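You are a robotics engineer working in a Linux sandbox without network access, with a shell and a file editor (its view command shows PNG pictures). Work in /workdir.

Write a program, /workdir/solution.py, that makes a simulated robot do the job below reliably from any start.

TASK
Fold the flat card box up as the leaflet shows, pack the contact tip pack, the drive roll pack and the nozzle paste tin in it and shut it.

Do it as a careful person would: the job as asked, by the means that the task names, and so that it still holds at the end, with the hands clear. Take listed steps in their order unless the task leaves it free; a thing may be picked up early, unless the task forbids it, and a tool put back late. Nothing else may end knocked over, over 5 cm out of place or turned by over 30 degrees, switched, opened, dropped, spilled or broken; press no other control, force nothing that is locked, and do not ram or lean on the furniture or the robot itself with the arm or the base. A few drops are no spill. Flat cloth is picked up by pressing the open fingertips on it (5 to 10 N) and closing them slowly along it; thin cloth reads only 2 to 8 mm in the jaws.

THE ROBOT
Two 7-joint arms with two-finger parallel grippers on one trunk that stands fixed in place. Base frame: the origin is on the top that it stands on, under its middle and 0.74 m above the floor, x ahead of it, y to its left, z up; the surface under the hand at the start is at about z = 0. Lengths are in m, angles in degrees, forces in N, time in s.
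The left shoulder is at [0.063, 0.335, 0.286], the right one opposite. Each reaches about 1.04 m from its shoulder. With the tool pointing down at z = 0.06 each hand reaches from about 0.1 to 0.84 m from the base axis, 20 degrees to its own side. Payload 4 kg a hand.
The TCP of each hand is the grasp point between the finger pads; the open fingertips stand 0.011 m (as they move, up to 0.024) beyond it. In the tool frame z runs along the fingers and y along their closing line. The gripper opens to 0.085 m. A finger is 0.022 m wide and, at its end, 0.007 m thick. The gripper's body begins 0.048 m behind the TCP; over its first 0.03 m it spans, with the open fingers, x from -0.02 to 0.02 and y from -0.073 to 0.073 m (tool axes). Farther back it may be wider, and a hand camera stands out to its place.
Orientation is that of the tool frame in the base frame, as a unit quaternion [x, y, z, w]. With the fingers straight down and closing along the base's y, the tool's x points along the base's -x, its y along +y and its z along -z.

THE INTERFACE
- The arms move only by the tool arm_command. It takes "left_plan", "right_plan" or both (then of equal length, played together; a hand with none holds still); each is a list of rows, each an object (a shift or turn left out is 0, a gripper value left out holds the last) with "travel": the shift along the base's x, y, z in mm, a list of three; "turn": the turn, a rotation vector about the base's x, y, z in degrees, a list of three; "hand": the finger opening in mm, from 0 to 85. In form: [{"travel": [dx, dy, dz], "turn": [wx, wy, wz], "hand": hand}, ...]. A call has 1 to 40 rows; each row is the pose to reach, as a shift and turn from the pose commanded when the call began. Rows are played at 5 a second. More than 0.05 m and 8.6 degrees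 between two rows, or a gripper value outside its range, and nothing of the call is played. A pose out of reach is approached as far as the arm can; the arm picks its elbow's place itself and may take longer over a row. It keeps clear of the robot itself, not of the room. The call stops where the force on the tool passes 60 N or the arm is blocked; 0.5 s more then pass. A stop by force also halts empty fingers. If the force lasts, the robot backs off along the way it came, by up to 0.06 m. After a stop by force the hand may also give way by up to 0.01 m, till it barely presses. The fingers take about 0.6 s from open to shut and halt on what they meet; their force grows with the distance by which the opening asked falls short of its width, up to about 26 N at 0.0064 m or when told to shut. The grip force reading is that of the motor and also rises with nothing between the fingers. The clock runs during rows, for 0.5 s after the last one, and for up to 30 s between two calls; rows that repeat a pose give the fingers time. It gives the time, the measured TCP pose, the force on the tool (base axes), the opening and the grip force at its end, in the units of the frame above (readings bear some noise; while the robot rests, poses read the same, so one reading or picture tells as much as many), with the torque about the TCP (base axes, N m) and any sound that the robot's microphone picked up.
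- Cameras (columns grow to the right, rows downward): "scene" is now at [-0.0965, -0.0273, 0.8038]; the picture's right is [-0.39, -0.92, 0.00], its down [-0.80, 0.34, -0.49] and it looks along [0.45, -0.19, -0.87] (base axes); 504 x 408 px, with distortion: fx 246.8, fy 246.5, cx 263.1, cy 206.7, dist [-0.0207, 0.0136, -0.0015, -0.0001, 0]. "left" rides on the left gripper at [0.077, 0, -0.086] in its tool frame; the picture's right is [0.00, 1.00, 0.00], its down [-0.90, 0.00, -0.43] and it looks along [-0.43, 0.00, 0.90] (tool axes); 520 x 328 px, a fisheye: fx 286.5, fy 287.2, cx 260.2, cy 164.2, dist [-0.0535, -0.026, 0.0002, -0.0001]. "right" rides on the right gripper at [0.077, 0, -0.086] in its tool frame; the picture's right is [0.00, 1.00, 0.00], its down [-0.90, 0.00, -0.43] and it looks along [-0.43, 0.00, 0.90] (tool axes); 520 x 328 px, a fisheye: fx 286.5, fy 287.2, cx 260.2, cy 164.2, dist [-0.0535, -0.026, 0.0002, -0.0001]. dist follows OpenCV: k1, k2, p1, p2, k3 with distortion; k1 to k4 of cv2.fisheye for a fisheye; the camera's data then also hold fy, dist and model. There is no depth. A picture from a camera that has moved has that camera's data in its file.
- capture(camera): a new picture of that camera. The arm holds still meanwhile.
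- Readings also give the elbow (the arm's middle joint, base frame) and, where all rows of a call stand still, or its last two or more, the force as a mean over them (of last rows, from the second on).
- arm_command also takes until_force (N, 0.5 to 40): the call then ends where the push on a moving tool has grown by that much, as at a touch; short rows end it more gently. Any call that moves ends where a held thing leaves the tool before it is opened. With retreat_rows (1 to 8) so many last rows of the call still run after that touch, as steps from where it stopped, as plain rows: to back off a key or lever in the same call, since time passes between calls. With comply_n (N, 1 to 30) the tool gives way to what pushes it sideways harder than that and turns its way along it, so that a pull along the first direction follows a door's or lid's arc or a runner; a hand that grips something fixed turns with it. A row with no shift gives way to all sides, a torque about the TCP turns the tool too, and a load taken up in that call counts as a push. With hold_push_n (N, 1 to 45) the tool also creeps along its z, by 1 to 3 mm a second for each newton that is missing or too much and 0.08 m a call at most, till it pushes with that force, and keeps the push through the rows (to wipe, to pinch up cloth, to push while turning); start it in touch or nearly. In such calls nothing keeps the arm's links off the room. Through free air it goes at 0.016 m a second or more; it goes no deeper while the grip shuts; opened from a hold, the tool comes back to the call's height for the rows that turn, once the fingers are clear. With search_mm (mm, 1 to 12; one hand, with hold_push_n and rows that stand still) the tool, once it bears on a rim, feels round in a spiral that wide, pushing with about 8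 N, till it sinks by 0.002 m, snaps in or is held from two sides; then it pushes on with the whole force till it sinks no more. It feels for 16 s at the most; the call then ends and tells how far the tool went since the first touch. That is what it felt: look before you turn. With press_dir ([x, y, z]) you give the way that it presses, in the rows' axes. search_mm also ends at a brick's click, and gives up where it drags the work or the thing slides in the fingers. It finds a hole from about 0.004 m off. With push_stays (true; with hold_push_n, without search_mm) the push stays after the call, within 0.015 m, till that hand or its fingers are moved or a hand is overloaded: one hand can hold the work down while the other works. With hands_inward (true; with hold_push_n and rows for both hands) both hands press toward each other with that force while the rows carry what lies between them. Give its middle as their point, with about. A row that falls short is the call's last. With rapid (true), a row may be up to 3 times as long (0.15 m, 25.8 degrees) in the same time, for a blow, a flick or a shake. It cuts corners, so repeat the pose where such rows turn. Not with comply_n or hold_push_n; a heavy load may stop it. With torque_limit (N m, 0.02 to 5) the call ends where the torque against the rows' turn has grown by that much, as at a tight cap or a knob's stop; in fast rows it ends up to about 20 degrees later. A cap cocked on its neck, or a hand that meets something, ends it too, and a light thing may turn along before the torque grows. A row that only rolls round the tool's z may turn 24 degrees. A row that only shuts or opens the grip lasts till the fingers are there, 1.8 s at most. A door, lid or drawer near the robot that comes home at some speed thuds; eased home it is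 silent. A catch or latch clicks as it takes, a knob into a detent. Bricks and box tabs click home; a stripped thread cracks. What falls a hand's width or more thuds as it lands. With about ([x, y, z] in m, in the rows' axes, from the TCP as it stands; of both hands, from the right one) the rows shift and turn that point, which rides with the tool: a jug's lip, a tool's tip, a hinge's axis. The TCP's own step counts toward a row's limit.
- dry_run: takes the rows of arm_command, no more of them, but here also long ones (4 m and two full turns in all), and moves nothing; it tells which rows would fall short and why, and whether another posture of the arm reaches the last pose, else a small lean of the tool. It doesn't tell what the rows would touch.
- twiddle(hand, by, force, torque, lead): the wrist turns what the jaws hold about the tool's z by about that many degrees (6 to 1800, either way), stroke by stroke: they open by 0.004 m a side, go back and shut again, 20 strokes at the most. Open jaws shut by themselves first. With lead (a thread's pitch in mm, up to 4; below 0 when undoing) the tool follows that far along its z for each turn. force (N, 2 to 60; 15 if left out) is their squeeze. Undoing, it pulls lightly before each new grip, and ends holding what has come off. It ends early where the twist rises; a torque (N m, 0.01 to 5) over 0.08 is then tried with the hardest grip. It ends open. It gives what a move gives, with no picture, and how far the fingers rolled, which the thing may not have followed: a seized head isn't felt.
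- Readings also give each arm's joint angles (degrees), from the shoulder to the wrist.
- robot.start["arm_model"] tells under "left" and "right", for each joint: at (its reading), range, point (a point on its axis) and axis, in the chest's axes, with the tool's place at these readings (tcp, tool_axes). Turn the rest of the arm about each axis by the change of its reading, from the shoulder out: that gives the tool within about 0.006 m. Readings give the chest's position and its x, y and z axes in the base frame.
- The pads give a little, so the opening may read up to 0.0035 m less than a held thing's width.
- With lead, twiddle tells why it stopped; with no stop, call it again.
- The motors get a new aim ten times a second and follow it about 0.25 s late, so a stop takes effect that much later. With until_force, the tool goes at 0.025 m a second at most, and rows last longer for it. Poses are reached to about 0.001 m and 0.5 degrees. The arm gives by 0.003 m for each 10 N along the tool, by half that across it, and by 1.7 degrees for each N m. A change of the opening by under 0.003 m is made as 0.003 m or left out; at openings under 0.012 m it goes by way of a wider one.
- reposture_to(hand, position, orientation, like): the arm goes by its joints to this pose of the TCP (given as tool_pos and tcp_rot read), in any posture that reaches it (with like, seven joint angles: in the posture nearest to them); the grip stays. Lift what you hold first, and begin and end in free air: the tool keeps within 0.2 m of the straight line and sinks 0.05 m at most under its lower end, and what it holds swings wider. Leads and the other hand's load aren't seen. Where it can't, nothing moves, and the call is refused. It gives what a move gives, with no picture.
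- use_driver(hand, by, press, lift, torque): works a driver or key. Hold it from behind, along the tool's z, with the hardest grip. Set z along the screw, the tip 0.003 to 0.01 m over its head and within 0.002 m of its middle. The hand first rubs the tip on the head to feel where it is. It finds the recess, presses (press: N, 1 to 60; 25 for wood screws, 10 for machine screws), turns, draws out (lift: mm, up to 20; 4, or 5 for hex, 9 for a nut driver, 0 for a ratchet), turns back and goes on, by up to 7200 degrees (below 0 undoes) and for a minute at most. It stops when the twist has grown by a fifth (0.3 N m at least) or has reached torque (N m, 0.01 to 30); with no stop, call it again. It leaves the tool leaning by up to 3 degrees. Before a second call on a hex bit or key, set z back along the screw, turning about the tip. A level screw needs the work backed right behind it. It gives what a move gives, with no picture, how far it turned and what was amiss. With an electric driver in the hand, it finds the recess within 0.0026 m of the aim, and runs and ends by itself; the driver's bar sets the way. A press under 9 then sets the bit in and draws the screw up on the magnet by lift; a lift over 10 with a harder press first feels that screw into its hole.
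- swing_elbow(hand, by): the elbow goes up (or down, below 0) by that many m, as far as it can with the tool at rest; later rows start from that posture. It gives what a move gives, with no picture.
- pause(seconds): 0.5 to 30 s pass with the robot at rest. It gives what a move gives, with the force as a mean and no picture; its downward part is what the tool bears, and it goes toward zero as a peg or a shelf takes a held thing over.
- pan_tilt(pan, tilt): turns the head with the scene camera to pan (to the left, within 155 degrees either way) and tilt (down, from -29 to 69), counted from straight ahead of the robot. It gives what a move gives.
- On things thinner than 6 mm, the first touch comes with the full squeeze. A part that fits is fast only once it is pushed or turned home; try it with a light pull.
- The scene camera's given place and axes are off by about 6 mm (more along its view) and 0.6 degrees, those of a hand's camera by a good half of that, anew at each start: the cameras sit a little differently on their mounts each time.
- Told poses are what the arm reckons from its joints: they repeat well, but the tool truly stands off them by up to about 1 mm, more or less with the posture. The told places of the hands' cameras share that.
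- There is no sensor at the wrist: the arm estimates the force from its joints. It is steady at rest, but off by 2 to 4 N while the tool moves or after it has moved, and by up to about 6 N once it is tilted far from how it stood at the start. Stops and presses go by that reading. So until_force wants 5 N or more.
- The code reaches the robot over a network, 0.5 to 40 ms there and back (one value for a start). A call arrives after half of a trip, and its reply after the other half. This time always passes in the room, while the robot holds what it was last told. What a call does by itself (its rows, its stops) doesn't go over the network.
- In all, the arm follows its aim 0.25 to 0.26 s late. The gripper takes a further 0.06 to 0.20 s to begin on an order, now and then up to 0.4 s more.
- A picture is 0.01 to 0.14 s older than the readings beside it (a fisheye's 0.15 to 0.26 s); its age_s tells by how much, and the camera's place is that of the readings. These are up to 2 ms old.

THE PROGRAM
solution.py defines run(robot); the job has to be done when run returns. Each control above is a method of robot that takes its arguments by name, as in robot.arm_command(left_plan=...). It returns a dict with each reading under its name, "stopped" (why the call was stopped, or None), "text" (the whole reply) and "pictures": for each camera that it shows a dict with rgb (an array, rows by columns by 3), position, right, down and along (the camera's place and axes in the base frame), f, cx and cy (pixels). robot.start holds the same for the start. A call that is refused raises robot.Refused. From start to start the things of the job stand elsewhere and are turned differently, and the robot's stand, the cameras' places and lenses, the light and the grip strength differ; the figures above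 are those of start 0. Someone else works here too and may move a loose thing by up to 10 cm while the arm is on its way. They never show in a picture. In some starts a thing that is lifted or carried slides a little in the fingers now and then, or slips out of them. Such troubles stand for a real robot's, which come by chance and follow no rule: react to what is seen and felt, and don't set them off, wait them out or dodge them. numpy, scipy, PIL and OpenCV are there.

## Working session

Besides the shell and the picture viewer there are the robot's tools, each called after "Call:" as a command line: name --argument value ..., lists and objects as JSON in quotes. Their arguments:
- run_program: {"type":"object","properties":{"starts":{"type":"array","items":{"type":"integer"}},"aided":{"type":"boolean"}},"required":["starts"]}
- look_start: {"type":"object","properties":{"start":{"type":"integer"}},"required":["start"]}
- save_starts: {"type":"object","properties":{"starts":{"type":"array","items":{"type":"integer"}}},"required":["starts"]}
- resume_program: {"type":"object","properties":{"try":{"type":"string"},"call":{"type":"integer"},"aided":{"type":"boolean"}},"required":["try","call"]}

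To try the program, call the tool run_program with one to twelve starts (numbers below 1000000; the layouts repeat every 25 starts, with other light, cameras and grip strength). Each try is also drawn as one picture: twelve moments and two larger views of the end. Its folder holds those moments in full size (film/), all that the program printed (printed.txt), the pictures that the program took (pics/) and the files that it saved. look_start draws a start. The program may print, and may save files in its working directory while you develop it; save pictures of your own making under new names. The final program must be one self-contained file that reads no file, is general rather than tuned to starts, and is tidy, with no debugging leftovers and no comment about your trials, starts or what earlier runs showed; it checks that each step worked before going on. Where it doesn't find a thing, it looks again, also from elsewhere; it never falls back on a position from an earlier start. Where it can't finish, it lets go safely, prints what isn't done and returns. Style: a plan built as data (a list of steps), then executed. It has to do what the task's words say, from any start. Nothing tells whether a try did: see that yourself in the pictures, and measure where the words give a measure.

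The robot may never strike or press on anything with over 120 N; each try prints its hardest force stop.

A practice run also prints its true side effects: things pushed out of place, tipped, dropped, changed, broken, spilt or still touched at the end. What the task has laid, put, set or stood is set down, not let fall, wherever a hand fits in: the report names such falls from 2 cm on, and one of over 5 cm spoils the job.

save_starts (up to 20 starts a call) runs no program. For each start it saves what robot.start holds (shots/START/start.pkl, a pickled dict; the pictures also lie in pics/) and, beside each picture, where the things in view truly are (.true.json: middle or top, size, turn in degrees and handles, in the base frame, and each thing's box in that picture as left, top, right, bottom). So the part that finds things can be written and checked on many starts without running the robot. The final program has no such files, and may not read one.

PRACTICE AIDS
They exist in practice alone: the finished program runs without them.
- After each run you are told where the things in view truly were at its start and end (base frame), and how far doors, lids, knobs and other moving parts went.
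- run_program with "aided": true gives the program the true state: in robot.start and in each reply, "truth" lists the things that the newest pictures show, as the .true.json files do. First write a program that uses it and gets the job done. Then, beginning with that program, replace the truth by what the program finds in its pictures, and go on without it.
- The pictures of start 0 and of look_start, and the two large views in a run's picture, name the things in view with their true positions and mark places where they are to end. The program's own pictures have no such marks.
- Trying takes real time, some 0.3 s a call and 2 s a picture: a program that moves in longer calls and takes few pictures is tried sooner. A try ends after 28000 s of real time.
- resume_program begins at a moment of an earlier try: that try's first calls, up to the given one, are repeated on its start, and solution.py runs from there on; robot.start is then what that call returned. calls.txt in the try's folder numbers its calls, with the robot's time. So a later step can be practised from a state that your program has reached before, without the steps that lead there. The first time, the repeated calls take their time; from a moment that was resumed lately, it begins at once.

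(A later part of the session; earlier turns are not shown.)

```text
truly, parts that move: flat card box inner wall turns from 90 (shut) to 0 (open) degrees: -0 at the start, -0 to 108.9 on the way, 99 at the end; flat card box wall top turns from 90 (shut) to 0 (open) degrees: -0 at the start, -0 to 93.4 on the way, 80.1 at the end; flat card box front wall turns from 90 (shut) to 0 (open) degrees: -0 at the start, -0.1 to 90.6 on the way, 89.6 at the end; flat card box left front ear turns from 90 (shut) to 0 (open) degrees: -0 at the start, -74.2 to 172 on the way, 89.6 at the end; flat card box right front ear turns from 90 (shut) to 0 (open) degrees: -0 at the start, -68.4 to 172 on the way, 89.6 at the end; flat card box left side turns from 90 (shut) to 0 (open) degrees: -0 at the start, -0 to 159.7 on the way, 91 at the end; flat card box right side turns from 90 (shut) to 0 (open) degrees: -0 at the start, -0 to 157.9 on the way, 89.7 at the end; flat card box back wall turns from 90 (shut) to 0 (open) degrees: -0 at the start, -0.1 to 90.5 on the way, 87.7 at the end
Done: raise the right side
Done: raise the left side
Done: fold the left back ear in
Once more: fold the right front ear in
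Done: fold the right front ear in
Done: fold the left front ear in
Done: fold the right back ear in
Done: roll the front wall over the ears and lock it
Done: bend the lid's flap up as a handle
Done: fold the back wall up and lay the lid back
Done: fold the lid's flap
Done: fold the lid's right wing
Done: fold the lid's left wing
Done: pack the contact tip pack
Done: pack the drive roll pack
Done: pack the nozzle paste tin
Done: shut the lid and tuck it in

start 55000: the program ran to its end; ended at 1245 s after 833 calls; force stops 0; side effects: none; picture: runs/101_start55000/film.png
truly, at the start (base frame, m): flat card box middle [0.186, -0.211, 0.002], turned 45.0 degrees; contact tip pack middle [0.438, -0.366, 0.009], turned -162.0 degrees; flat card box inside top [0.184, -0.21, 0.003], turned 45.0 degrees; drive roll pack middle [0.445, -0.519, 0.009], turned 74.0 degrees; nozzle paste tin middle [0.328, -0.471, 0.01], turned 32.0 degrees; leaflet middle [0.347, -0.036, 0.133], turned -48.0 degrees; flat card box right side middle [0.266, -0.132, 0.002], turned to -0.0 degrees (shut 90.0, open 0.0); flat card box right front ear middle [0.338, -0.205, 0.002], turned to -0.0 degrees (shut 90.0, open 0.0); flat card box right back ear middle [0.194, -0.059, 0.002], turned to 0.0 degrees (shut 90.0, open 0.0); flat card box inner wall middle [0.3, -0.327, 0.002], turned to -0.0 degrees (shut 90.0, open 0.0); flat card box front wall middle [0.258, -0.285, 0.002], turned to -0.0 degrees (shut 90.0, open 0.0); flat card box right lid wing middle [0.114, 0.006, 0.002], turned to 0.0 degrees (shut 90.0, open 0.0); flat card box wall top middle [0.279, -0.306, 0.002], turned to -0.0 degrees (shut 90.0, open 0.0); flat card box back wall middle [0.113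, -0.138, 0.002], turned to -0.0 degrees (shut 90.0, open 0.0); flat card box left front ear middle [0.178, -0.364, 0.002], turned to -0.0 degrees (shut 90.0, open 0.0)
truly, at the end (base frame, m): flat card box middle [0.307, -0.331, 0.002], turned -138.0 degrees; leaflet middle [0.347, -0.036, 0.133], turned -48.0 degrees; flat card box wall top middle [0.258, -0.277, 0.055], turned to 79.3 degrees (shut 90.0, open 0.0); flat card box front wall middle [0.256, -0.274, 0.028], turned to 89.6 degrees (shut 90.0, open 0.0); flat card box lid flap middle [0.263, -0.283, 0.032], turned to 87.2 degrees (shut 90.0, open 0.0); flat card box left side middle [0.371, -0.274, 0.028], turned to 90.4 degrees (shut 90.0, open 0.0); flat card box lid middle [0.312, -0.337, 0.054], turned to 92.6 degrees (shut 90.0, open 0.0)
truly, parts that move: flat card box right side turns from 90 (shut) to 0 (open) degrees: -0 at the start, -0 to 160.6 on the way, 90.1 at the end; flat card box right front ear turns from 90 (shut) to 0 (open) degrees: -0 at the start, -77.1 to 172 on the way, 89.6 at the end; flat card box right back ear turns from 90 (shut) to 0 (open) degrees: 0 at the start, -77 to 172 on the way, 90.1 at the end; flat card box inner wall turns from 90 (shut) to 0 (open) degrees: -0 at the start, -0 to 109.3 on the way, 99.8 at the end; flat card box front wall turns from 90 (shut) to 0 (open) degrees: -0 at the start, -0 to 90.5 on the way, 89.6 at the end; flat card box right lid wing turns from 90 (shut) to 0 (open) degrees: 0 at the start, 0 to 158.1 on the way, 93 at the end; flat card box wall top turns from 90 (shut) to 0 (open) degrees: -0 at the start, -0 to 86.6 on the way, 79.3 at the end; flat card box back wall turns from 90 (shut) to 0 (open) degrees: -0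 at the start, -0.2 to 90.5 on the way, 87.7 at the end
Setback: there is no free route for the arms
Once more: raise the right side
Done: raise the right side
Done: set the contact tip pack aside
Setback: the drive roll pack is not where it was
Setback: the arm stopped in row 3 (right hand): the held thing left the tool; the commanded pose is now the measured one
Once more: set the drive roll pack aside
Done: set the drive roll pack aside
Once more: set the nozzle paste tin aside
Done: set the nozzle paste tin aside
Done: raise the left side
Done: fold the left back ear in
Done: fold the right front ear in
Done: fold the right back ear in
Done: fold the left front ear in
Done: roll the front wall over the ears and lock it
Done: bend the lid's flap up as a handle
Done: fold the back wall up and lay the lid back
Done: fold the lid's right wing
Done: fold the lid's flap
Done: fold the lid's left wing
Done: pack the contact tip pack
Done: pack the drive roll pack
Done: pack the nozzle paste tin
Done: shut the lid and tuck it in

start 56001: the program ran to its end; ended at 1186 s after 756 calls; force stops 0; side effects: none; picture: runs/101_start56001/film.png
truly, at the start (base frame, m): flat card box middle [0.166, 0.147, 0.002], turned 174.0 degrees; contact tip pack middle [0.255, 0.374, 0.009], turned -73.0 degrees; flat card box inside top [0.166, 0.146, 0.003], turned 174.0 degrees; drive roll pack middle [0.205, 0.482, 0.009], turned -174.0 degrees; nozzle paste tin middle [0.211, 0.615, 0.01], turned 180.0 degrees; flat card box left back ear middle [0.268, 0.034, 0.002], turned to 0.0 degrees (shut 90.0, open 0.0); flat card box left lid wing middle [0.247, -0.066, 0.002], turned to 0.0 degrees (shut 90.0, open 0.0); flat card box left side middle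 [0.278, 0.136, 0.002], turned to -0.0 degrees (shut 90.0, open 0.0); flat card box back wall middle [0.155, 0.045, 0.002], turned to -0.0 degrees (shut 90.0, open 0.0); flat card box lid middle [0.145, -0.053, 0.002], turned to 0.0 degrees (shut 90.0, open 0.0); flat card box left front ear middle [0.288, 0.238, 0.002], turned to -0.0 degrees (shut 90.0, open 0.0); flat card box lid flap middle [0.136, -0.146, 0.002], turned to 0.0 degrees (shut 90.0, open 0.0); flat card box front wall middle [0.176, 0.25, 0.002], turned to -0.0 degrees (shut 90.0, open 0.0); flat card box wall top middle [0.179, 0.28, 0.002], turned to -0.0 degrees (shut 90.0, open 0.0); flat card box right back ear middle [0.043, 0.057, 0.002], turned to 0.0 degrees (shut 90.0, open 0.0); flat card box right lid wing middle [0.043, -0.046, 0.002], turned to 0.0 degrees (shut 90.0, open 0.0)
truly, at the end (base frame, m): flat card box middle [0.217, 0.082, 0.002], turned -144.0 degrees; flat card box lid middle [0.221, 0.076, 0.054], turned to 92.3 degrees (shut 90.0, open 0.0); flat card box left lid wing middle [0.284, 0.126, 0.034], turned to 93.0 degrees (shut 90.0, open 0.0); flat card box wall top middle [0.174, 0.141, 0.055], turned to 81.3 degrees (shut 90.0, open 0.0); flat card box back wall middle [0.262, 0.018, 0.028], turned to 87.7 degrees (shut 90.0, open 0.0); flat card box left side middle [0.287, 0.132, 0.028], turned to 90.4 degrees (shut 90.0, open 0.0); flat card box lid flap middle [0.178, 0.135, 0.032], turned to 87.5 degrees (shut 90.0, open 0.0); flat card box inner wall middle [0.176, 0.138, 0.029], turned to 97.8 degrees (shut 90.0, open 0.0); flat card box front wall middle [0.172, 0.144, 0.028], turned to 89.5 degrees (shut 90.0, open 0.0); flat card box right side middle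 [0.147, 0.031, 0.028], turned to 90.7 degrees (shut 90.0, open 0.0)
truly, parts that move: flat card box left back ear turns from 90 (shut) to 0 (open) degrees: 0 at the start, -71.7 to 172 on the way, 90.8 at the end; flat card box left lid wing turns from 90 (shut) to 0 (open) degrees: 0 at the start, 0 to 159.2 on the way, 93 at the end; flat card box left side turns from 90 (shut) to 0 (open) degrees: -0 at the start, -0 to 158.9 on the way, 90.4 at the end; flat card box back wall turns from 90 (shut) to 0 (open) degrees: -0 at the start, -0.3 to 90.6 on the way, 87.7 at the end; flat card box lid turns from 90 (shut) to 0 (open) degrees: 0 at the start, -0.3 to 92.3 on the way, 92.3 at the end; flat card box left front ear turns from 90 (shut) to 0 (open) degrees: -0 at the start, -71.7 to 172 on the way, 89.6 at the end; flat card box lid flap turns from 90 (shut) to 0 (open) degrees: 0 at the start, -20.7 to 119.3 on the way, 87.5 at the end; flat card box front wall turns from 90 (shut) to 0 (open) degrees: -0 at the start, -0 to 90.5 on the way, 89.5 at the end
Done: raise the right side
Done: raise the left side
Done: fold the left front ear in
Done: fold the right front ear in
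Done: fold the right back ear in
Done: fold the left back ear in
Done: roll the front wall over the ears and lock it
Done: bend the lid's flap up as a handle
Done: fold the back wall up and lay the lid back
Done: fold the lid's left wing
Done: fold the lid's flap
Done: fold the lid's right wing
Done: pack the contact tip pack
Done: pack the drive roll pack
Done: pack the nozzle paste tin
Done: shut the lid and tuck it in

start 57002: the program ran to its end; ended at 1084 s after 686 calls; force stops 0; side effects: none; picture: runs/101_start57002/film.png
truly, at the start (base frame, m): flat card box middle [0.279, -0.358, 0.002], turned 55.0 degrees; contact tip pack middle [0.396, -0.56, 0.009], turned -160.0 degrees; flat card box inside top [0.277, -0.357, 0.003], turned 55.0 degrees; drive roll pack middle [0.522, -0.445, 0.009], turned 44.0 degrees; nozzle paste tin middle [0.575, -0.619, 0.01], turned 76.0 degrees; leaflet middle [0.506, -0.158, 0.133], turned -36.0 degrees; flat card box inner wall middle [0.411, -0.452, 0.002], turned to -0.0 degrees (shut 90.0, open 0.0); flat card box wall top middle [0.387, -0.435, 0.002], turned to -0.0 degrees (shut 90.0, open 0.0); flat card box right back ear middle [0.261, -0.206, 0.002], turned to 0.0 degrees (shut 90.0, open 0.0); flat card box front wall middle [0.363, -0.418, 0.002], turned to -0.0 degrees (shut 90.0, open 0.0); flat card box left front ear middle [0.297, -0.509, 0.002], turned to -0.0 degrees (shut 90.0, open 0.0); flat card box right lid wing middle [0.171, -0.156, 0.002], turned to 0.0 degrees (shut 90.0, open 0.0); flat card box right side middle [0.344, -0.266, 0.002], turned to -0.0 degrees (shut 90.0, open 0.0); flat card box right front ear middle [0.428, -0.325, 0.002], turned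 to -0.0 degrees (shut 90.0, open 0.0); flat card box left side middle [0.213, -0.45, 0.002], turned to -0.0 degrees (shut 90.0, open 0.0); flat card box back wall middle [0.195, -0.298, 0.002], turned to -0.0 degrees (shut 90.0, open 0.0)
truly, at the end (base frame, m): flat card box left side middle [0.283, -0.162, 0.028], turned to 91.0 degrees (shut 90.0, open 0.0); flat card box lid middle [0.235, -0.234, 0.055], turned to 92.2 degrees (shut 90.0, open 0.0); flat card box back wall middle [0.291, -0.277, 0.028], turned to 87.6 degrees (shut 90.0, open 0.0); flat card box right lid wing middle [0.183, -0.296, 0.034], turned to 93.0 degrees (shut 90.0, open 0.0); leaflet middle [0.506, -0.158, 0.133], turned -36.0 degrees; flat card box right side middle [0.177, -0.297, 0.028], turned to 91.2 degrees (shut 90.0, open 0.0); flat card box wall top middle [0.172, -0.184, 0.055], turned to 80.7 degrees (shut 90.0, open 0.0); flat card box lid flap middle [0.178, -0.189, 0.033], turned to 87.5 degrees (shut 90.0, open 0.0); flat card box front wall middle [0.169, -0.182, 0.028], turned to 89.5 degrees (shut 90.0, open 0.0); flat card box inner wall middle [0.175, -0.187, 0.029], turned to 98.4 degrees (shut 90.0, open 0.0)
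truly, parts that move: flat card box inner wall turns from 90 (shut) to 0 (open) degrees: -0 at the start, -0 to 109.5 on the way, 98.4 at the end; flat card box wall top turns from 90 (shut) to 0 (open) degrees: -0 at the start, -0 to 94.6 on the way, 80.7 at the end; flat card box right back ear turns from 90 (shut) to 0 (open) degrees: 0 at the start, -75.8 to 172 on the way, 90.4 at the end; flat card box front wall turns from 90 (shut) to 0 (open) degrees: -0 at the start, -0.1 to 90.5 on the way, 89.5 at the end; flat card box left front ear turns from 90 (shut) to 0 (open) degrees: -0 at the start, -73.7 to 172 on the way, 89.6 at the end; flat card box right lid wing turns from 90 (shut) to 0 (open) degrees: 0 at the start, 0 to 159.1 on the way, 93 at the end; flat card box right side turns from 90 (shut) to 0 (open) degrees: -0 at the start, -0 to 160.2 on the way, 91.2 at the end; flat card box right front ear turns from 90 (shut) to 0 (open) degrees: -0 at the start, -75.9 to 172 on the way, 89.6 at the end
Done: raise the right side
Done: raise the left side
Done: fold the left front ear in
Done: fold the right back ear in
Done: fold the right front ear in
Done: fold the left back ear in
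Done: roll the front wall over the ears and lock it
Done: bend the lid's flap up as a handle
Done: fold the back wall up and lay the lid back
Done: fold the lid's flap
Done: fold the lid's left wing
Done: fold the lid's right wing
Setback: the arm stopped (right hand): the held thing left the tool; the commanded pose is now the measured one
Once more: pack the contact tip pack
Setback: the box is not where it was
Once more: pack the contact tip pack
Done: pack the contact tip pack
Done: pack the drive roll pack
Done: pack the nozzle paste tin
Done: shut the lid and tuck it in

start 58003: the program ran to its end; ended at 1054 s after 701 calls; force stops 0; side effects: none; picture: runs/101_start58003/film.png
truly, at the start (base frame, m): flat card box middle [0.212, -0.255, 0.002], turned 54.0 degrees; contact tip pack middle [0.249, -0.542, 0.009], turned 168.0 degrees; flat card box inside top [0.211, -0.254, 0.003], turned 54.0 degrees; drive roll pack middle [0.441, -0.374, 0.009], turned 118.0 degrees; nozzle paste tin middle [0.384, -0.522, 0.01], turned 131.0 degrees; leaflet middle [0.496, -0.1, 0.133], turned -51.0 degrees; flat card box right side middle [0.278, -0.163, 0.002], turned to -0.0 degrees (shut 90.0, open 0.0); flat card box right front ear middle [0.361, -0.223, 0.002], turned to -0.0 degrees (shut 90.0, open 0.0); flat card box right back ear middle [0.195, -0.103, 0.002], turned to 0.0 degrees (shut 90.0, open 0.0); flat card box front wall middle [0.296, -0.315, 0.002], turned to -0.0 degrees (shut 90.0, open 0.0); flat card box right lid wing middle [0.106, -0.052, 0.002], turned to 0.0 degrees (shut 90.0, open 0.0); flat card box wall top middle [0.32, -0.333, 0.002], turned to -0.0 degrees (shut 90.0, open 0.0); flat card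 box back wall middle [0.128, -0.194, 0.002], turned to -0.0 degrees (shut 90.0, open 0.0); flat card box inner wall middle [0.344, -0.35, 0.002], turned to -0.0 degrees (shut 90.0, open 0.0); flat card box lid middle [0.049, -0.137, 0.002], turned to 0.0 degrees (shut 90.0, open 0.0); flat card box left front ear middle [0.229, -0.406, 0.002], turned to -0.0 degrees (shut 90.0, open 0.0)
truly, at the end (base frame, m): flat card box inside top [0.338, -0.357, 0.003], turned 43.0 degrees; leaflet middle [0.496, -0.1, 0.133], turned -51.0 degrees; flat card box back wall middle [0.286, -0.301, 0.028], turned to 87.8 degrees (shut 90.0, open 0.0); flat card box right lid wing middle [0.395, -0.3, 0.032], turned to 93.0 degrees (shut 90.0, open 0.0); flat card box right side middle [0.402, -0.3, 0.028], turned to 89.8 degrees (shut 90.0, open 0.0); flat card box left side middle [0.276, -0.417, 0.028], turned to 91.2 degrees (shut 90.0, open 0.0); flat card box lid middle [0.334, -0.353, 0.052], turned to 93.9 degrees (shut 90.0, open 0.0); flat card box left lid wing middle [0.276, -0.41, 0.032], turned to 93.1 degrees (shut 90.0, open 0.0)
truly, parts that move: flat card box right side turns from 90 (shut) to 0 (open) degrees: -0 at the start, -0 to 158.9 on the way, 89.8 at the end; flat card box right front ear turns from 90 (shut) to 0 (open) degrees: -0 at the start, -71.6 to 172 on the way, 89.6 at the end; flat card box right back ear turns from 90 (shut) to 0 (open) degrees: 0 at the start, -71.6 to 172 on the way, 90.3 at the end; flat card box front wall turns from 90 (shut) to 0 (open) degrees: -0 at the start, -0.1 to 90.5 on the way, 89.5 at the end; flat card box right lid wing turns from 90 (shut) to 0 (open) degrees: 0 at the start, 0 to 158.9 on the way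, 93 at the end; flat card box wall top turns from 90 (shut) to 0 (open) degrees: -0 at the start, -0 to 98.5 on the way, 81.2 at the end; flat card box back wall turns from 90 (shut) to 0 (open) degrees: -0 at the start, -0.5 to 90.5 on the way, 87.8 at the end; flat card box inner wall turns from 90 (shut) to 0 (open) degrees: -0 at the start, -0 to 108.8 on the way, 97.9 at the end
Done: raise the right side
Done: raise the left side
Done: fold the left back ear in
Done: fold the right front ear in
Done: fold the left front ear in
Done: fold the right back ear in
Done: roll the front wall over the ears and lock it
Done: bend the lid's flap up as a handle
Done: fold the back wall up and lay the lid back
Done: fold the lid's left wing
Done: fold the lid's flap
Done: fold the lid's right wing
Setback: the contact tip pack is not where it was
Once more: pack the contact tip pack
Done: pack the contact tip pack
Done: pack the drive roll pack
Done: pack the nozzle paste tin
Done: shut the lid and tuck it in

start 59004: the program ran to its end; ended at 990 s after 631 calls; force stops 0; side effects: none; picture: runs/101_start59004/film.png
truly, at the start (base frame, m): flat card box middle [0.312, -0.304, 0.002], turned 65.0 degrees; contact tip pack middle [0.554, -0.432, 0.009], turned -88.0 degrees; flat card box inside top [0.31, -0.303, 0.003], turned 65.0 degrees; drive roll pack middle [0.451, -0.591, 0.009], turned 137.0 degrees; nozzle paste tin middle [0.393, -0.641, 0.01], turned 107.0 degrees; leaflet middle [0.486, -0.093, 0.133], turned -48.0 degrees; flat card box left front ear middle [0.357, -0.449, 0.002], turned to -0.0 degrees (shut 90.0, open 0.0); flat card box right back ear middle [0.266, -0.158, 0.002], turned to 0.0 degrees (shut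 90.0, open 0.0); flat card box right side middle [0.359, -0.201, 0.002], turned to -0.0 degrees (shut 90.0, open 0.0); flat card box inner wall middle [0.459, -0.372, 0.002], turned to -0.0 degrees (shut 90.0, open 0.0); flat card box wall top middle [0.432, -0.359, 0.002], turned to -0.0 degrees (shut 90.0, open 0.0); flat card box left side middle [0.264, -0.406, 0.002], turned to -0.0 degrees (shut 90.0, open 0.0); flat card box front wall middle [0.405, -0.347, 0.002], turned to -0.0 degrees (shut 90.0, open 0.0); flat card box right front ear middle [0.452, -0.244, 0.002], turned to -0.0 degrees (shut 90.0, open 0.0); flat card box right lid wing middle [0.169, -0.125, 0.002], turned to 0.0 degrees (shut 90.0, open 0.0); flat card box back wall middle [0.218, -0.26, 0.002], turned to -0.0 degrees (shut 90.0, open 0.0)
truly, at the end (base frame, m): flat card box middle [0.38, -0.438, 0.002], turned 137.0 degrees; flat card box back wall middle [0.327, -0.495, 0.028], turned to 87.7 degrees (shut 90.0, open 0.0); flat card box lid middle [0.375, -0.444, 0.055], turned to 92.2 degrees (shut 90.0, open 0.0); flat card box left side middle [0.443, -0.497, 0.028], turned to 89.7 degrees (shut 90.0, open 0.0); flat card box right lid wing middle [0.318, -0.386, 0.034], turned to 92.3 degrees (shut 90.0, open 0.0); flat card box right side middle [0.317, -0.38, 0.028], turned to 91.3 degrees (shut 90.0, open 0.0); flat card box wall top middle [0.43, -0.385, 0.055], turned to 81.7 degrees (shut 90.0, open 0.0); flat card box lid flap middle [0.424, -0.391, 0.033], turned to 87.5 degrees (shut 90.0, open 0.0); flat card box inner wall middle [0.427, -0.387, 0.029], turned to 97.4 degrees (shut 90.0, open 0.0); flat card box front wall middle [0.432, -0.382, 0.028], turned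 to 89.5 degrees (shut 90.0, open 0.0); leaflet middle [0.486, -0.093, 0.133], turned -48.0 degrees
truly, parts that move: flat card box left front ear turns from 90 (shut) to 0 (open) degrees: -0 at the start, -73.1 to 172 on the way, 89.6 at the end; flat card box right back ear turns from 90 (shut) to 0 (open) degrees: 0 at the start, -74.9 to 172 on the way, 90.8 at the end; flat card box right side turns from 90 (shut) to 0 (open) degrees: -0 at the start, -0 to 159.9 on the way, 91.3 at the end; flat card box inner wall turns from 90 (shut) to 0 (open) degrees: -0 at the start, -0 to 109.2 on the way, 97.4 at the end; flat card box wall top turns from 90 (shut) to 0 (open) degrees: -0 at the start, -0 to 92 on the way, 81.7 at the end; flat card box left side turns from 90 (shut) to 0 (open) degrees: -0 at the start, -0 to 159.3 on the way, 89.7 at the end; flat card box front wall turns from 90 (shut) to 0 (open) degrees: -0 at the start, -0.1 to 91.1 on the way, 89.5 at the end; flat card box right front ear turns from 90 (shut) to 0 (open) degrees: -0 at the start, -74.9 to 172 on the way, 89.6 at the end
Done: raise the left side
Done: raise the right side
Done: fold the left front ear in
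Done: fold the right back ear in
Done: fold the left back ear in
Done: fold the right front ear in
Done: roll the front wall over the ears and lock it
Done: bend the lid's flap up as a handle
Done: fold the back wall up and lay the lid back
Done: fold the lid's left wing
Done: fold the lid's flap
Done: fold the lid's right wing
Done: pack the contact tip pack
Done: pack the drive roll pack
Done: pack the nozzle paste tin
Done: shut the lid and tuck it in

start 60005: the program ran to its end; ended at 1061 s after 669 calls; force stops 0; side effects: none; picture: runs/101_start60005/film.png
truly, at the start (base frame, m): flat card box middle [0.274, -0.418, 0.002], turned 53.0 degrees; contact tip pack middle [0.557, -0.499, 0.009], turned -125.0 degrees; flat card box inside top [0.273, -0.417, 0.003], turned 53.0 degrees; drive roll pack middle [0.468, -0.67, 0.009], turned 155.0 degrees; nozzle paste tin middle [0.389, -0.617, 0.01], turned 118.0 degrees; flat card box inner wall middle [0.404, -0.516, 0.002], turned to -0.0 degrees (shut 90.0, open 0.0); flat card box wall top middle [0.38, -0.498, 0.002], turned to -0.0 degrees (shut 90.0, open 0.0); leaflet middle [0.468, -0.148, 0.133], turned -54.0 degrees; flat card box front wall middle [0.357, -0.48, 0.002], turned to -0.0 degrees (shut 90.0, open 0.0); flat card box left front ear middle [0.287, -0.57, 0.002], turned to -0.0 degrees (shut 90.0, open 0.0); flat card box right front ear middle [0.424, -0.39, 0.002], turned to -0.0 degrees (shut 90.0, open 0.0); flat card box left side middle [0.206, -0.508, 0.002], turned to -0.0 degrees (shut 90.0, open 0.0); flat card box right side middle [0.343, -0.328, 0.002], turned to -0.0 degrees (shut 90.0, open 0.0); flat card box back wall middle [0.192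, -0.355, 0.002], turned to -0.0 degrees (shut 90.0, open 0.0); flat card box left back ear middle [0.124, -0.445, 0.002], turned to 0.0 degrees (shut 90.0, open 0.0); flat card box right back ear middle [0.261, -0.266, 0.002], turned to 0.0 degrees (shut 90.0, open 0.0)
truly, at the end (base frame, m): flat card box middle [0.35, -0.407, 0.002], turned 140.0 degrees; flat card box lid middle [0.346, -0.413, 0.054], turned to 92.6 degrees (shut 90.0, open 0.0); flat card box wall top middle [0.397, -0.351, 0.055], turned to 81.7 degrees (shut 90.0, open 0.0); flat card box left lid wing middle [0.41, -0.462, 0.034], turned to 91.9 degrees (shut 90.0, open 0.0); flat card box left side middle [0.417, -0.463, 0.028], turned to 90.1 degrees (shut 90.0, open 0.0); flat card box back wall middle [0.301, -0.467, 0.028], turned to 87.7 degrees (shut 90.0, open 0.0); flat card box lid flap middle [0.392, -0.357, 0.032], turned to 87.1 degrees (shut 90.0, open 0.0); flat card box inner wall middle [0.395, -0.354, 0.029], turned to 97.4 degrees (shut 90.0, open 0.0); flat card box front wall middle [0.399, -0.348, 0.028], turned to 89.5 degrees (shut 90.0, open 0.0); flat card box right side middle [0.284, -0.352, 0.028], turned to 90.5 degrees (shut 90.0, open 0.0); leaflet middle [0.468, -0.148, 0.133], turned -54.0 degrees
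truly, parts that move: flat card box inner wall turns from 90 (shut) to 0 (open) degrees: -0 at the start, -0 to 109.1 on the way, 97.4 at the end; flat card box wall top turns from 90 (shut) to 0 (open) degrees: -0 at the start, -0 to 95.8 on the way, 81.7 at the end; flat card box front wall turns from 90 (shut) to 0 (open) degrees: -0 at the start, -0.1 to 90.5 on the way, 89.5 at the end; flat card box left front ear turns from 90 (shut) to 0 (open) degrees: -0 at the start, -72.3 to 172.1 on the way, 89.6 at the end; flat card box right front ear turns from 90 (shut) to 0 (open) degrees: -0 at the start, -68.1 to 172 on the way, 89.6 at the end; flat card box left side turns from 90 (shut) to 0 (open) degrees: -0 at the start, -0 to 159.1 on the way, 90.1 at the end; flat card box right side turns from 90 (shut) to 0 (open) degrees: -0 at the start, -0 to 157.8 on the way, 90.5 at the end; flat card box back wall turns from 90 (shut) to 0 (open) degrees: -0 at the start, -0.1 to 90.5 on the way, 87.7 at the end
Done: raise the right side
Done: raise the left side
Done: fold the left back ear in
Done: fold the right front ear in
Done: fold the left front ear in
Done: fold the right back ear in
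Done: roll the front wall over the ears and lock it
Done: bend the lid's flap up as a handle
Done: fold the back wall up and lay the lid back
Done: fold the lid's right wing
Done: fold the lid's left wing
Done: fold the lid's flap
Done: pack the contact tip pack
Done: pack the drive roll pack
Done: pack the nozzle paste tin
Done: shut the lid and tuck it in

start 61006: the program ran to its end; ended at 1148 s after 744 calls; force stops 0; side effects: none; picture: runs/101_start61006/film.png
truly, at the start (base frame, m): flat card box middle [0.294, -0.431, 0.002], turned 17.0 degrees; contact tip pack middle [0.444, -0.634, 0.009], turned -123.0 degrees; flat card box inside top [0.294, -0.43, 0.003], turned 17.0 degrees; drive roll pack middle [0.516, -0.501, 0.009], turned -87.0 degrees; nozzle paste tin middle [0.558, -0.682, 0.01], turned -128.0 degrees; leaflet middle [0.455, -0.091, 0.133], turned -63.0 degrees; flat card box inner wall middle [0.342, -0.587, 0.002], turned to -0.0 degrees (shut 90.0, open 0.0); flat card box right front ear middle [0.432, -0.496, 0.002], turned to -0.0 degrees (shut 90.0, open 0.0); flat card box wall top middle [0.333, -0.559, 0.002], turned to -0.0 degrees (shut 90.0, open 0.0); flat card box front wall middle [0.324, -0.53, 0.002], turned to -0.0 degrees (shut 90.0, open 0.0); flat card box right lid wing middle [0.332, -0.206, 0.002], turned to 0.0 degrees (shut 90.0, open 0.0); flat card box lid flap middle [0.207, -0.15, 0.002], turned to 0.0 degrees (shut 90.0, open 0.0); flat card box right side middle [0.402, -0.398, 0.002], turned to -0.0 degrees (shut 90.0, open 0.0); flat card box left front ear middle [0.216, -0.563, 0.002], turned to -0.0 degrees (shut 90.0, open 0.0); flat card box lid middle [0.235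, -0.239, 0.002], turned to 0.0 degrees (shut 90.0, open 0.0); flat card box right back ear middle [0.372, -0.3, 0.002], turned to 0.0 degrees (shut 90.0, open 0.0)
truly, at the end (base frame, m): flat card box wall top middle [0.229, -0.082, 0.055], turned to 80.4 degrees (shut 90.0, open 0.0); flat card box lid flap middle [0.23, -0.091, 0.034], turned to 87.9 degrees (shut 90.0, open 0.0); flat card box front wall middle [0.229, -0.079, 0.028], turned to 89.6 degrees (shut 90.0, open 0.0); flat card box inner wall middle [0.23, -0.086, 0.03], turned to 98.7 degrees (shut 90.0, open 0.0); flat card box lid middle [0.238, -0.162, 0.055], turned to 91.8 degrees (shut 90.0, open 0.0); leaflet middle [0.455, -0.076, 0.133], turned -74.0 degrees; flat card box right lid wing middle [0.157, -0.168, 0.035], turned to 92.0 degrees (shut 90.0, open 0.0); flat card box left side middle [0.324, -0.146, 0.028], turned to 89.9 degrees (shut 90.0, open 0.0); flat card box right side middle [0.152, -0.165, 0.028], turned to 91.2 degrees (shut 90.0, open 0.0); flat card box back wall middle [0.246, -0.233, 0.028], turned to 87.7 degrees (shut 90.0, open 0.0)
truly, parts that move: flat card box inner wall turns from 90 (shut) to 0 (open) degrees: -0 at the start, -0 to 109.6 on the way, 98.7 at the end; flat card box right front ear turns from 90 (shut) to 0 (open) degrees: -0 at the start, -75.6 to 172 on the way, 89.6 at the end; flat card box wall top turns from 90 (shut) to 0 (open) degrees: -0 at the start, -0 to 96.2 on the way, 80.4 at the end; flat card box front wall turns from 90 (shut) to 0 (open) degrees: -0 at the start, -0.4 to 90.6 on the way, 89.6 at the end; flat card box right lid wing turns from 90 (shut) to 0 (open) degrees: 0 at the start, 0 to 157 on the way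, 92 at the end; flat card box lid flap turns from 90 (shut) to 0 (open) degrees: 0 at the start, -20.6 to 117.7 on the way, 87.9 at the end; flat card box right side turns from 90 (shut) to 0 (open) degrees: -0 at the start, -0 to 160.1 on the way, 91.2 at the end; flat card box left front ear turns from 90 (shut) to 0 (open) degrees: -0 at the start, -72.7 to 172 on the way, 89.6 at the end
Done: raise the left side
Done: raise the right side
Done: fold the right front ear in
Done: fold the left front ear in
Done: fold the right back ear in
Setback: the box is not where it was
Setback: the arm stopped (right hand): the held thing left the tool; the commanded pose is now the measured one
Once more: fold the left back ear in
Done: fold the left back ear in
Done: roll the front wall over the ears and lock it
Done: bend the lid's flap up as a handle
Done: fold the back wall up and lay the lid back
Done: fold the lid's flap
Done: fold the lid's left wing
Done: fold the lid's right wing
Setback: the contact tip pack is not where it was
Once more: pack the contact tip pack
Done: pack the contact tip pack
Done: pack the drive roll pack
Done: pack the nozzle paste tin
Done: shut the lid and tuck it in

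start 62007: the program ran to its end; ended at 970 s after 642 calls; force stops 0; side effects: none; picture: runs/101_start62007/film.png
truly, at the start (base frame, m): flat card box middle [0.283, -0.417, 0.002], turned 28.0 degrees; contact tip pack middle [0.497, -0.547, 0.009], turned -136.0 degrees; flat card box inside top [0.282, -0.416, 0.003], turned 28.0 degrees; drive roll pack middle [0.608, -0.633, 0.009], turned 99.0 degrees; nozzle paste tin middle [0.424, -0.653, 0.01], turned -11.0 degrees; leaflet middle [0.538, -0.102, 0.133], turned -32.0 degrees; flat card box right front ear middle [0.431, -0.455, 0.002], turned to -0.0 degrees (shut 90.0, open 0.0); flat card box front wall middle [0.331, -0.509, 0.002], turned to -0.0 degrees (shut 90.0, open 0.0); flat card box wall top middle [0.345, -0.535, 0.002], turned to -0.0 degrees (shut 90.0, open 0.0); flat card box right lid wing middle [0.276, -0.189, 0.002], turned to 0.0 degrees (shut 90.0, open 0.0); flat card box inner wall middle [0.359, -0.561, 0.002], turned to -0.0 degrees (shut 90.0, open 0.0); flat card box right side middle [0.382, -0.364, 0.002], turned to -0.0 degrees (shut 90.0, open 0.0); flat card box right back ear middle [0.334, -0.274, 0.002], turned to 0.0 degrees (shut 90.0, open 0.0); flat card box left front ear middle [0.231, -0.561, 0.002], turned to -0.0 degrees (shut 90.0, open 0.0); flat card box lid flap middle [0.144, -0.158, 0.002], turned to 0.0 degrees (shut 90.0, open 0.0); flat card box left side middle [0.183, -0.471, 0.002], turned to -0.0 degrees (shut 90.0, open 0.0)
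truly, at the end (base frame, m): flat card box wall top middle [0.522, -0.349, 0.055], turned to 80.0 degrees (shut 90.0, open 0.0); leaflet middle [0.538, -0.102, 0.133], turned -32.0 degrees; flat card box left lid wing middle [0.423, -0.403, 0.031], turned to 92.1 degrees (shut 90.0, open 0.0); flat card box left side middle [0.425, -0.409, 0.028], turned to 90.6 degrees (shut 90.0, open 0.0); flat card box lid middle [0.445, -0.325, 0.051], turned to 94.6 degrees (shut 90.0, open 0.0); flat card box inner wall middle [0.518, -0.348, 0.03], turned to 99.1 degrees (shut 90.0, open 0.0); flat card box front wall middle [0.525, -0.35, 0.028], turned to 89.6 degrees (shut 90.0, open 0.0); flat card box lid flap middle [0.514, -0.347, 0.026], turned to 85.2 degrees (shut 90.0, open 0.0); flat card box back wall middle [0.378, -0.303, 0.028], turned to 87.8 degrees (shut 90.0, open 0.0); flat card box right lid wing middle [0.472, -0.249, 0.031], turned to 93.1 degrees (shut 90.0, open 0.0); flat card box right side middle [0.478, -0.245, 0.028], turned to 90.1 degrees (shut 90.0, open 0.0)
truly, parts that move: flat card box right front ear turns from 90 (shut) to 0 (open) degrees: -0 at the start, -73.3 to 172 on the way, 89.6 at the end; flat card box front wall turns from 90 (shut) to 0 (open) degrees: -0 at the start, -0.1 to 91.2 on the way, 89.6 at the end; flat card box wall top turns from 90 (shut) to 0 (open) degrees: -0 at the start, -0 to 94.8 on the way, 80 at the end; flat card box right lid wing turns from 90 (shut) to 0 (open) degrees: 0 at the start, 0 to 157.7 on the way, 93.1 at the end; flat card box inner wall turns from 90 (shut) to 0 (open) degrees: -0 at the start, -0 to 109.1 on the way, 99.1 at the end; flat card box right side turns from 90 (shut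) to 0 (open) degrees: -0 at the start, -0 to 159.4 on the way, 90.1 at the end; flat card box right back ear turns from 90 (shut) to 0 (open) degrees: 0 at the start, -73.2 to 172 on the way, 90.3 at the end; flat card box left front ear turns from 90 (shut) to 0 (open) degrees: -0 at the start, -73.8 to 172 on the way, 89.6 at the end
Done: raise the right side
Done: raise the left side
Done: fold the right back ear in
Done: fold the left back ear in
Done: fold the left front ear in
Done: fold the right front ear in
Done: roll the front wall over the ears and lock it
Done: bend the lid's flap up as a handle
Done: fold the back wall up and lay the lid back
Done: fold the lid's right wing
Done: fold the lid's flap
Done: fold the lid's left wing
Done: pack the contact tip pack
Done: pack the drive roll pack
Done: pack the nozzle paste tin
Done: shut the lid and tuck it in

start 63008: the program ran to its end; ended at 1029 s after 640 calls; force stops 0; side effects: none; picture: runs/101_start63008/film.png
truly, at the start (base frame, m): flat card box middle [0.286, -0.347, 0.002], turned 68.0 degrees; contact tip pack middle [0.452, -0.555, 0.009], turned 114.0 degrees; flat card box inside top [0.284, -0.347, 0.003], turned 68.0 degrees; drive roll pack middle [0.419, -0.672, 0.009], turned -45.0 degrees; nozzle paste tin middle [0.558, -0.474, 0.01], turned -59.0 degrees; leaflet middle [0.501, -0.138, 0.133], turned -47.0 degrees; flat card box left front ear middle [0.337, -0.491, 0.002], turned to -0.0 degrees (shut 90.0, open 0.0); flat card box inner wall middle [0.436, -0.409, 0.002], turned to -0.0 degrees (shut 90.0, open 0.0); flat card box wall top middle [0.409, -0.398, 0.002], turned to -0.0 degrees (shut 90.0, open 0.0); flat card box front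 wall middle [0.381, -0.387, 0.002], turned to -0.0 degrees (shut 90.0, open 0.0); flat card box left side middle [0.242, -0.452, 0.002], turned to -0.0 degrees (shut 90.0, open 0.0); flat card box right front ear middle [0.424, -0.282, 0.002], turned to -0.0 degrees (shut 90.0, open 0.0); flat card box right side middle [0.329, -0.243, 0.002], turned to -0.0 degrees (shut 90.0, open 0.0); flat card box left back ear middle [0.148, -0.412, 0.002], turned to 0.0 degrees (shut 90.0, open 0.0)
truly, at the end (base frame, m): flat card box middle [0.328, -0.316, 0.002], turned 158.0 degrees; leaflet middle [0.501, -0.138, 0.133], turned -47.0 degrees; flat card box wall top middle [0.356, -0.248, 0.055], turned to 79.9 degrees (shut 90.0, open 0.0); flat card box front wall middle [0.357, -0.245, 0.028], turned to 89.6 degrees (shut 90.0, open 0.0); flat card box inner wall middle [0.355, -0.252, 0.03], turned to 99.2 degrees (shut 90.0, open 0.0); flat card box lid flap middle [0.353, -0.256, 0.032], turned to 87.4 degrees (shut 90.0, open 0.0)
truly, parts that move: flat card box left front ear turns from 90 (shut) to 0 (open) degrees: -0 at the start, -72.6 to 172.1 on the way, 89.6 at the end; flat card box inner wall turns from 90 (shut) to 0 (open) degrees: -0 at the start, -0 to 109.4 on the way, 99.2 at the end; flat card box wall top turns from 90 (shut) to 0 (open) degrees: -0 at the start, -0 to 96.7 on the way, 79.9 at the end; flat card box front wall turns from 90 (shut) to 0 (open) degrees: -0 at the start, -0.1 to 91.2 on the way, 89.6 at the end; flat card box left side turns from 90 (shut) to 0 (open) degrees: -0 at the start, -0 to 159.2 on the way, 90.7 at the end; flat card box right front ear turns from 90 (shut) to 0 (open) degrees: -0 at the start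, -76.1 to 172 on the way, 89.6 at the end; flat card box right side turns from 90 (shut) to 0 (open) degrees: -0 at the start, -0 to 160.3 on the way, 90.1 at the end; flat card box left back ear turns from 90 (shut) to 0 (open) degrees: 0 at the start, -72.5 to 172.1 on the way, 90.8 at the end
Done: raise the right side
Done: raise the left side
Done: fold the right back ear in
Done: fold the left front ear in
Done: fold the left back ear in
Done: fold the right front ear in
Done: roll the front wall over the ears and lock it
Done: bend the lid's flap up as a handle
Done: fold the back wall up and lay the lid back
Done: fold the lid's left wing
Once more: fold the lid's flap
Done: fold the lid's flap
Done: fold the lid's right wing
Done: pack the contact tip pack
Done: pack the drive roll pack
Done: pack the nozzle paste tin
Done: shut the lid and tuck it in
```

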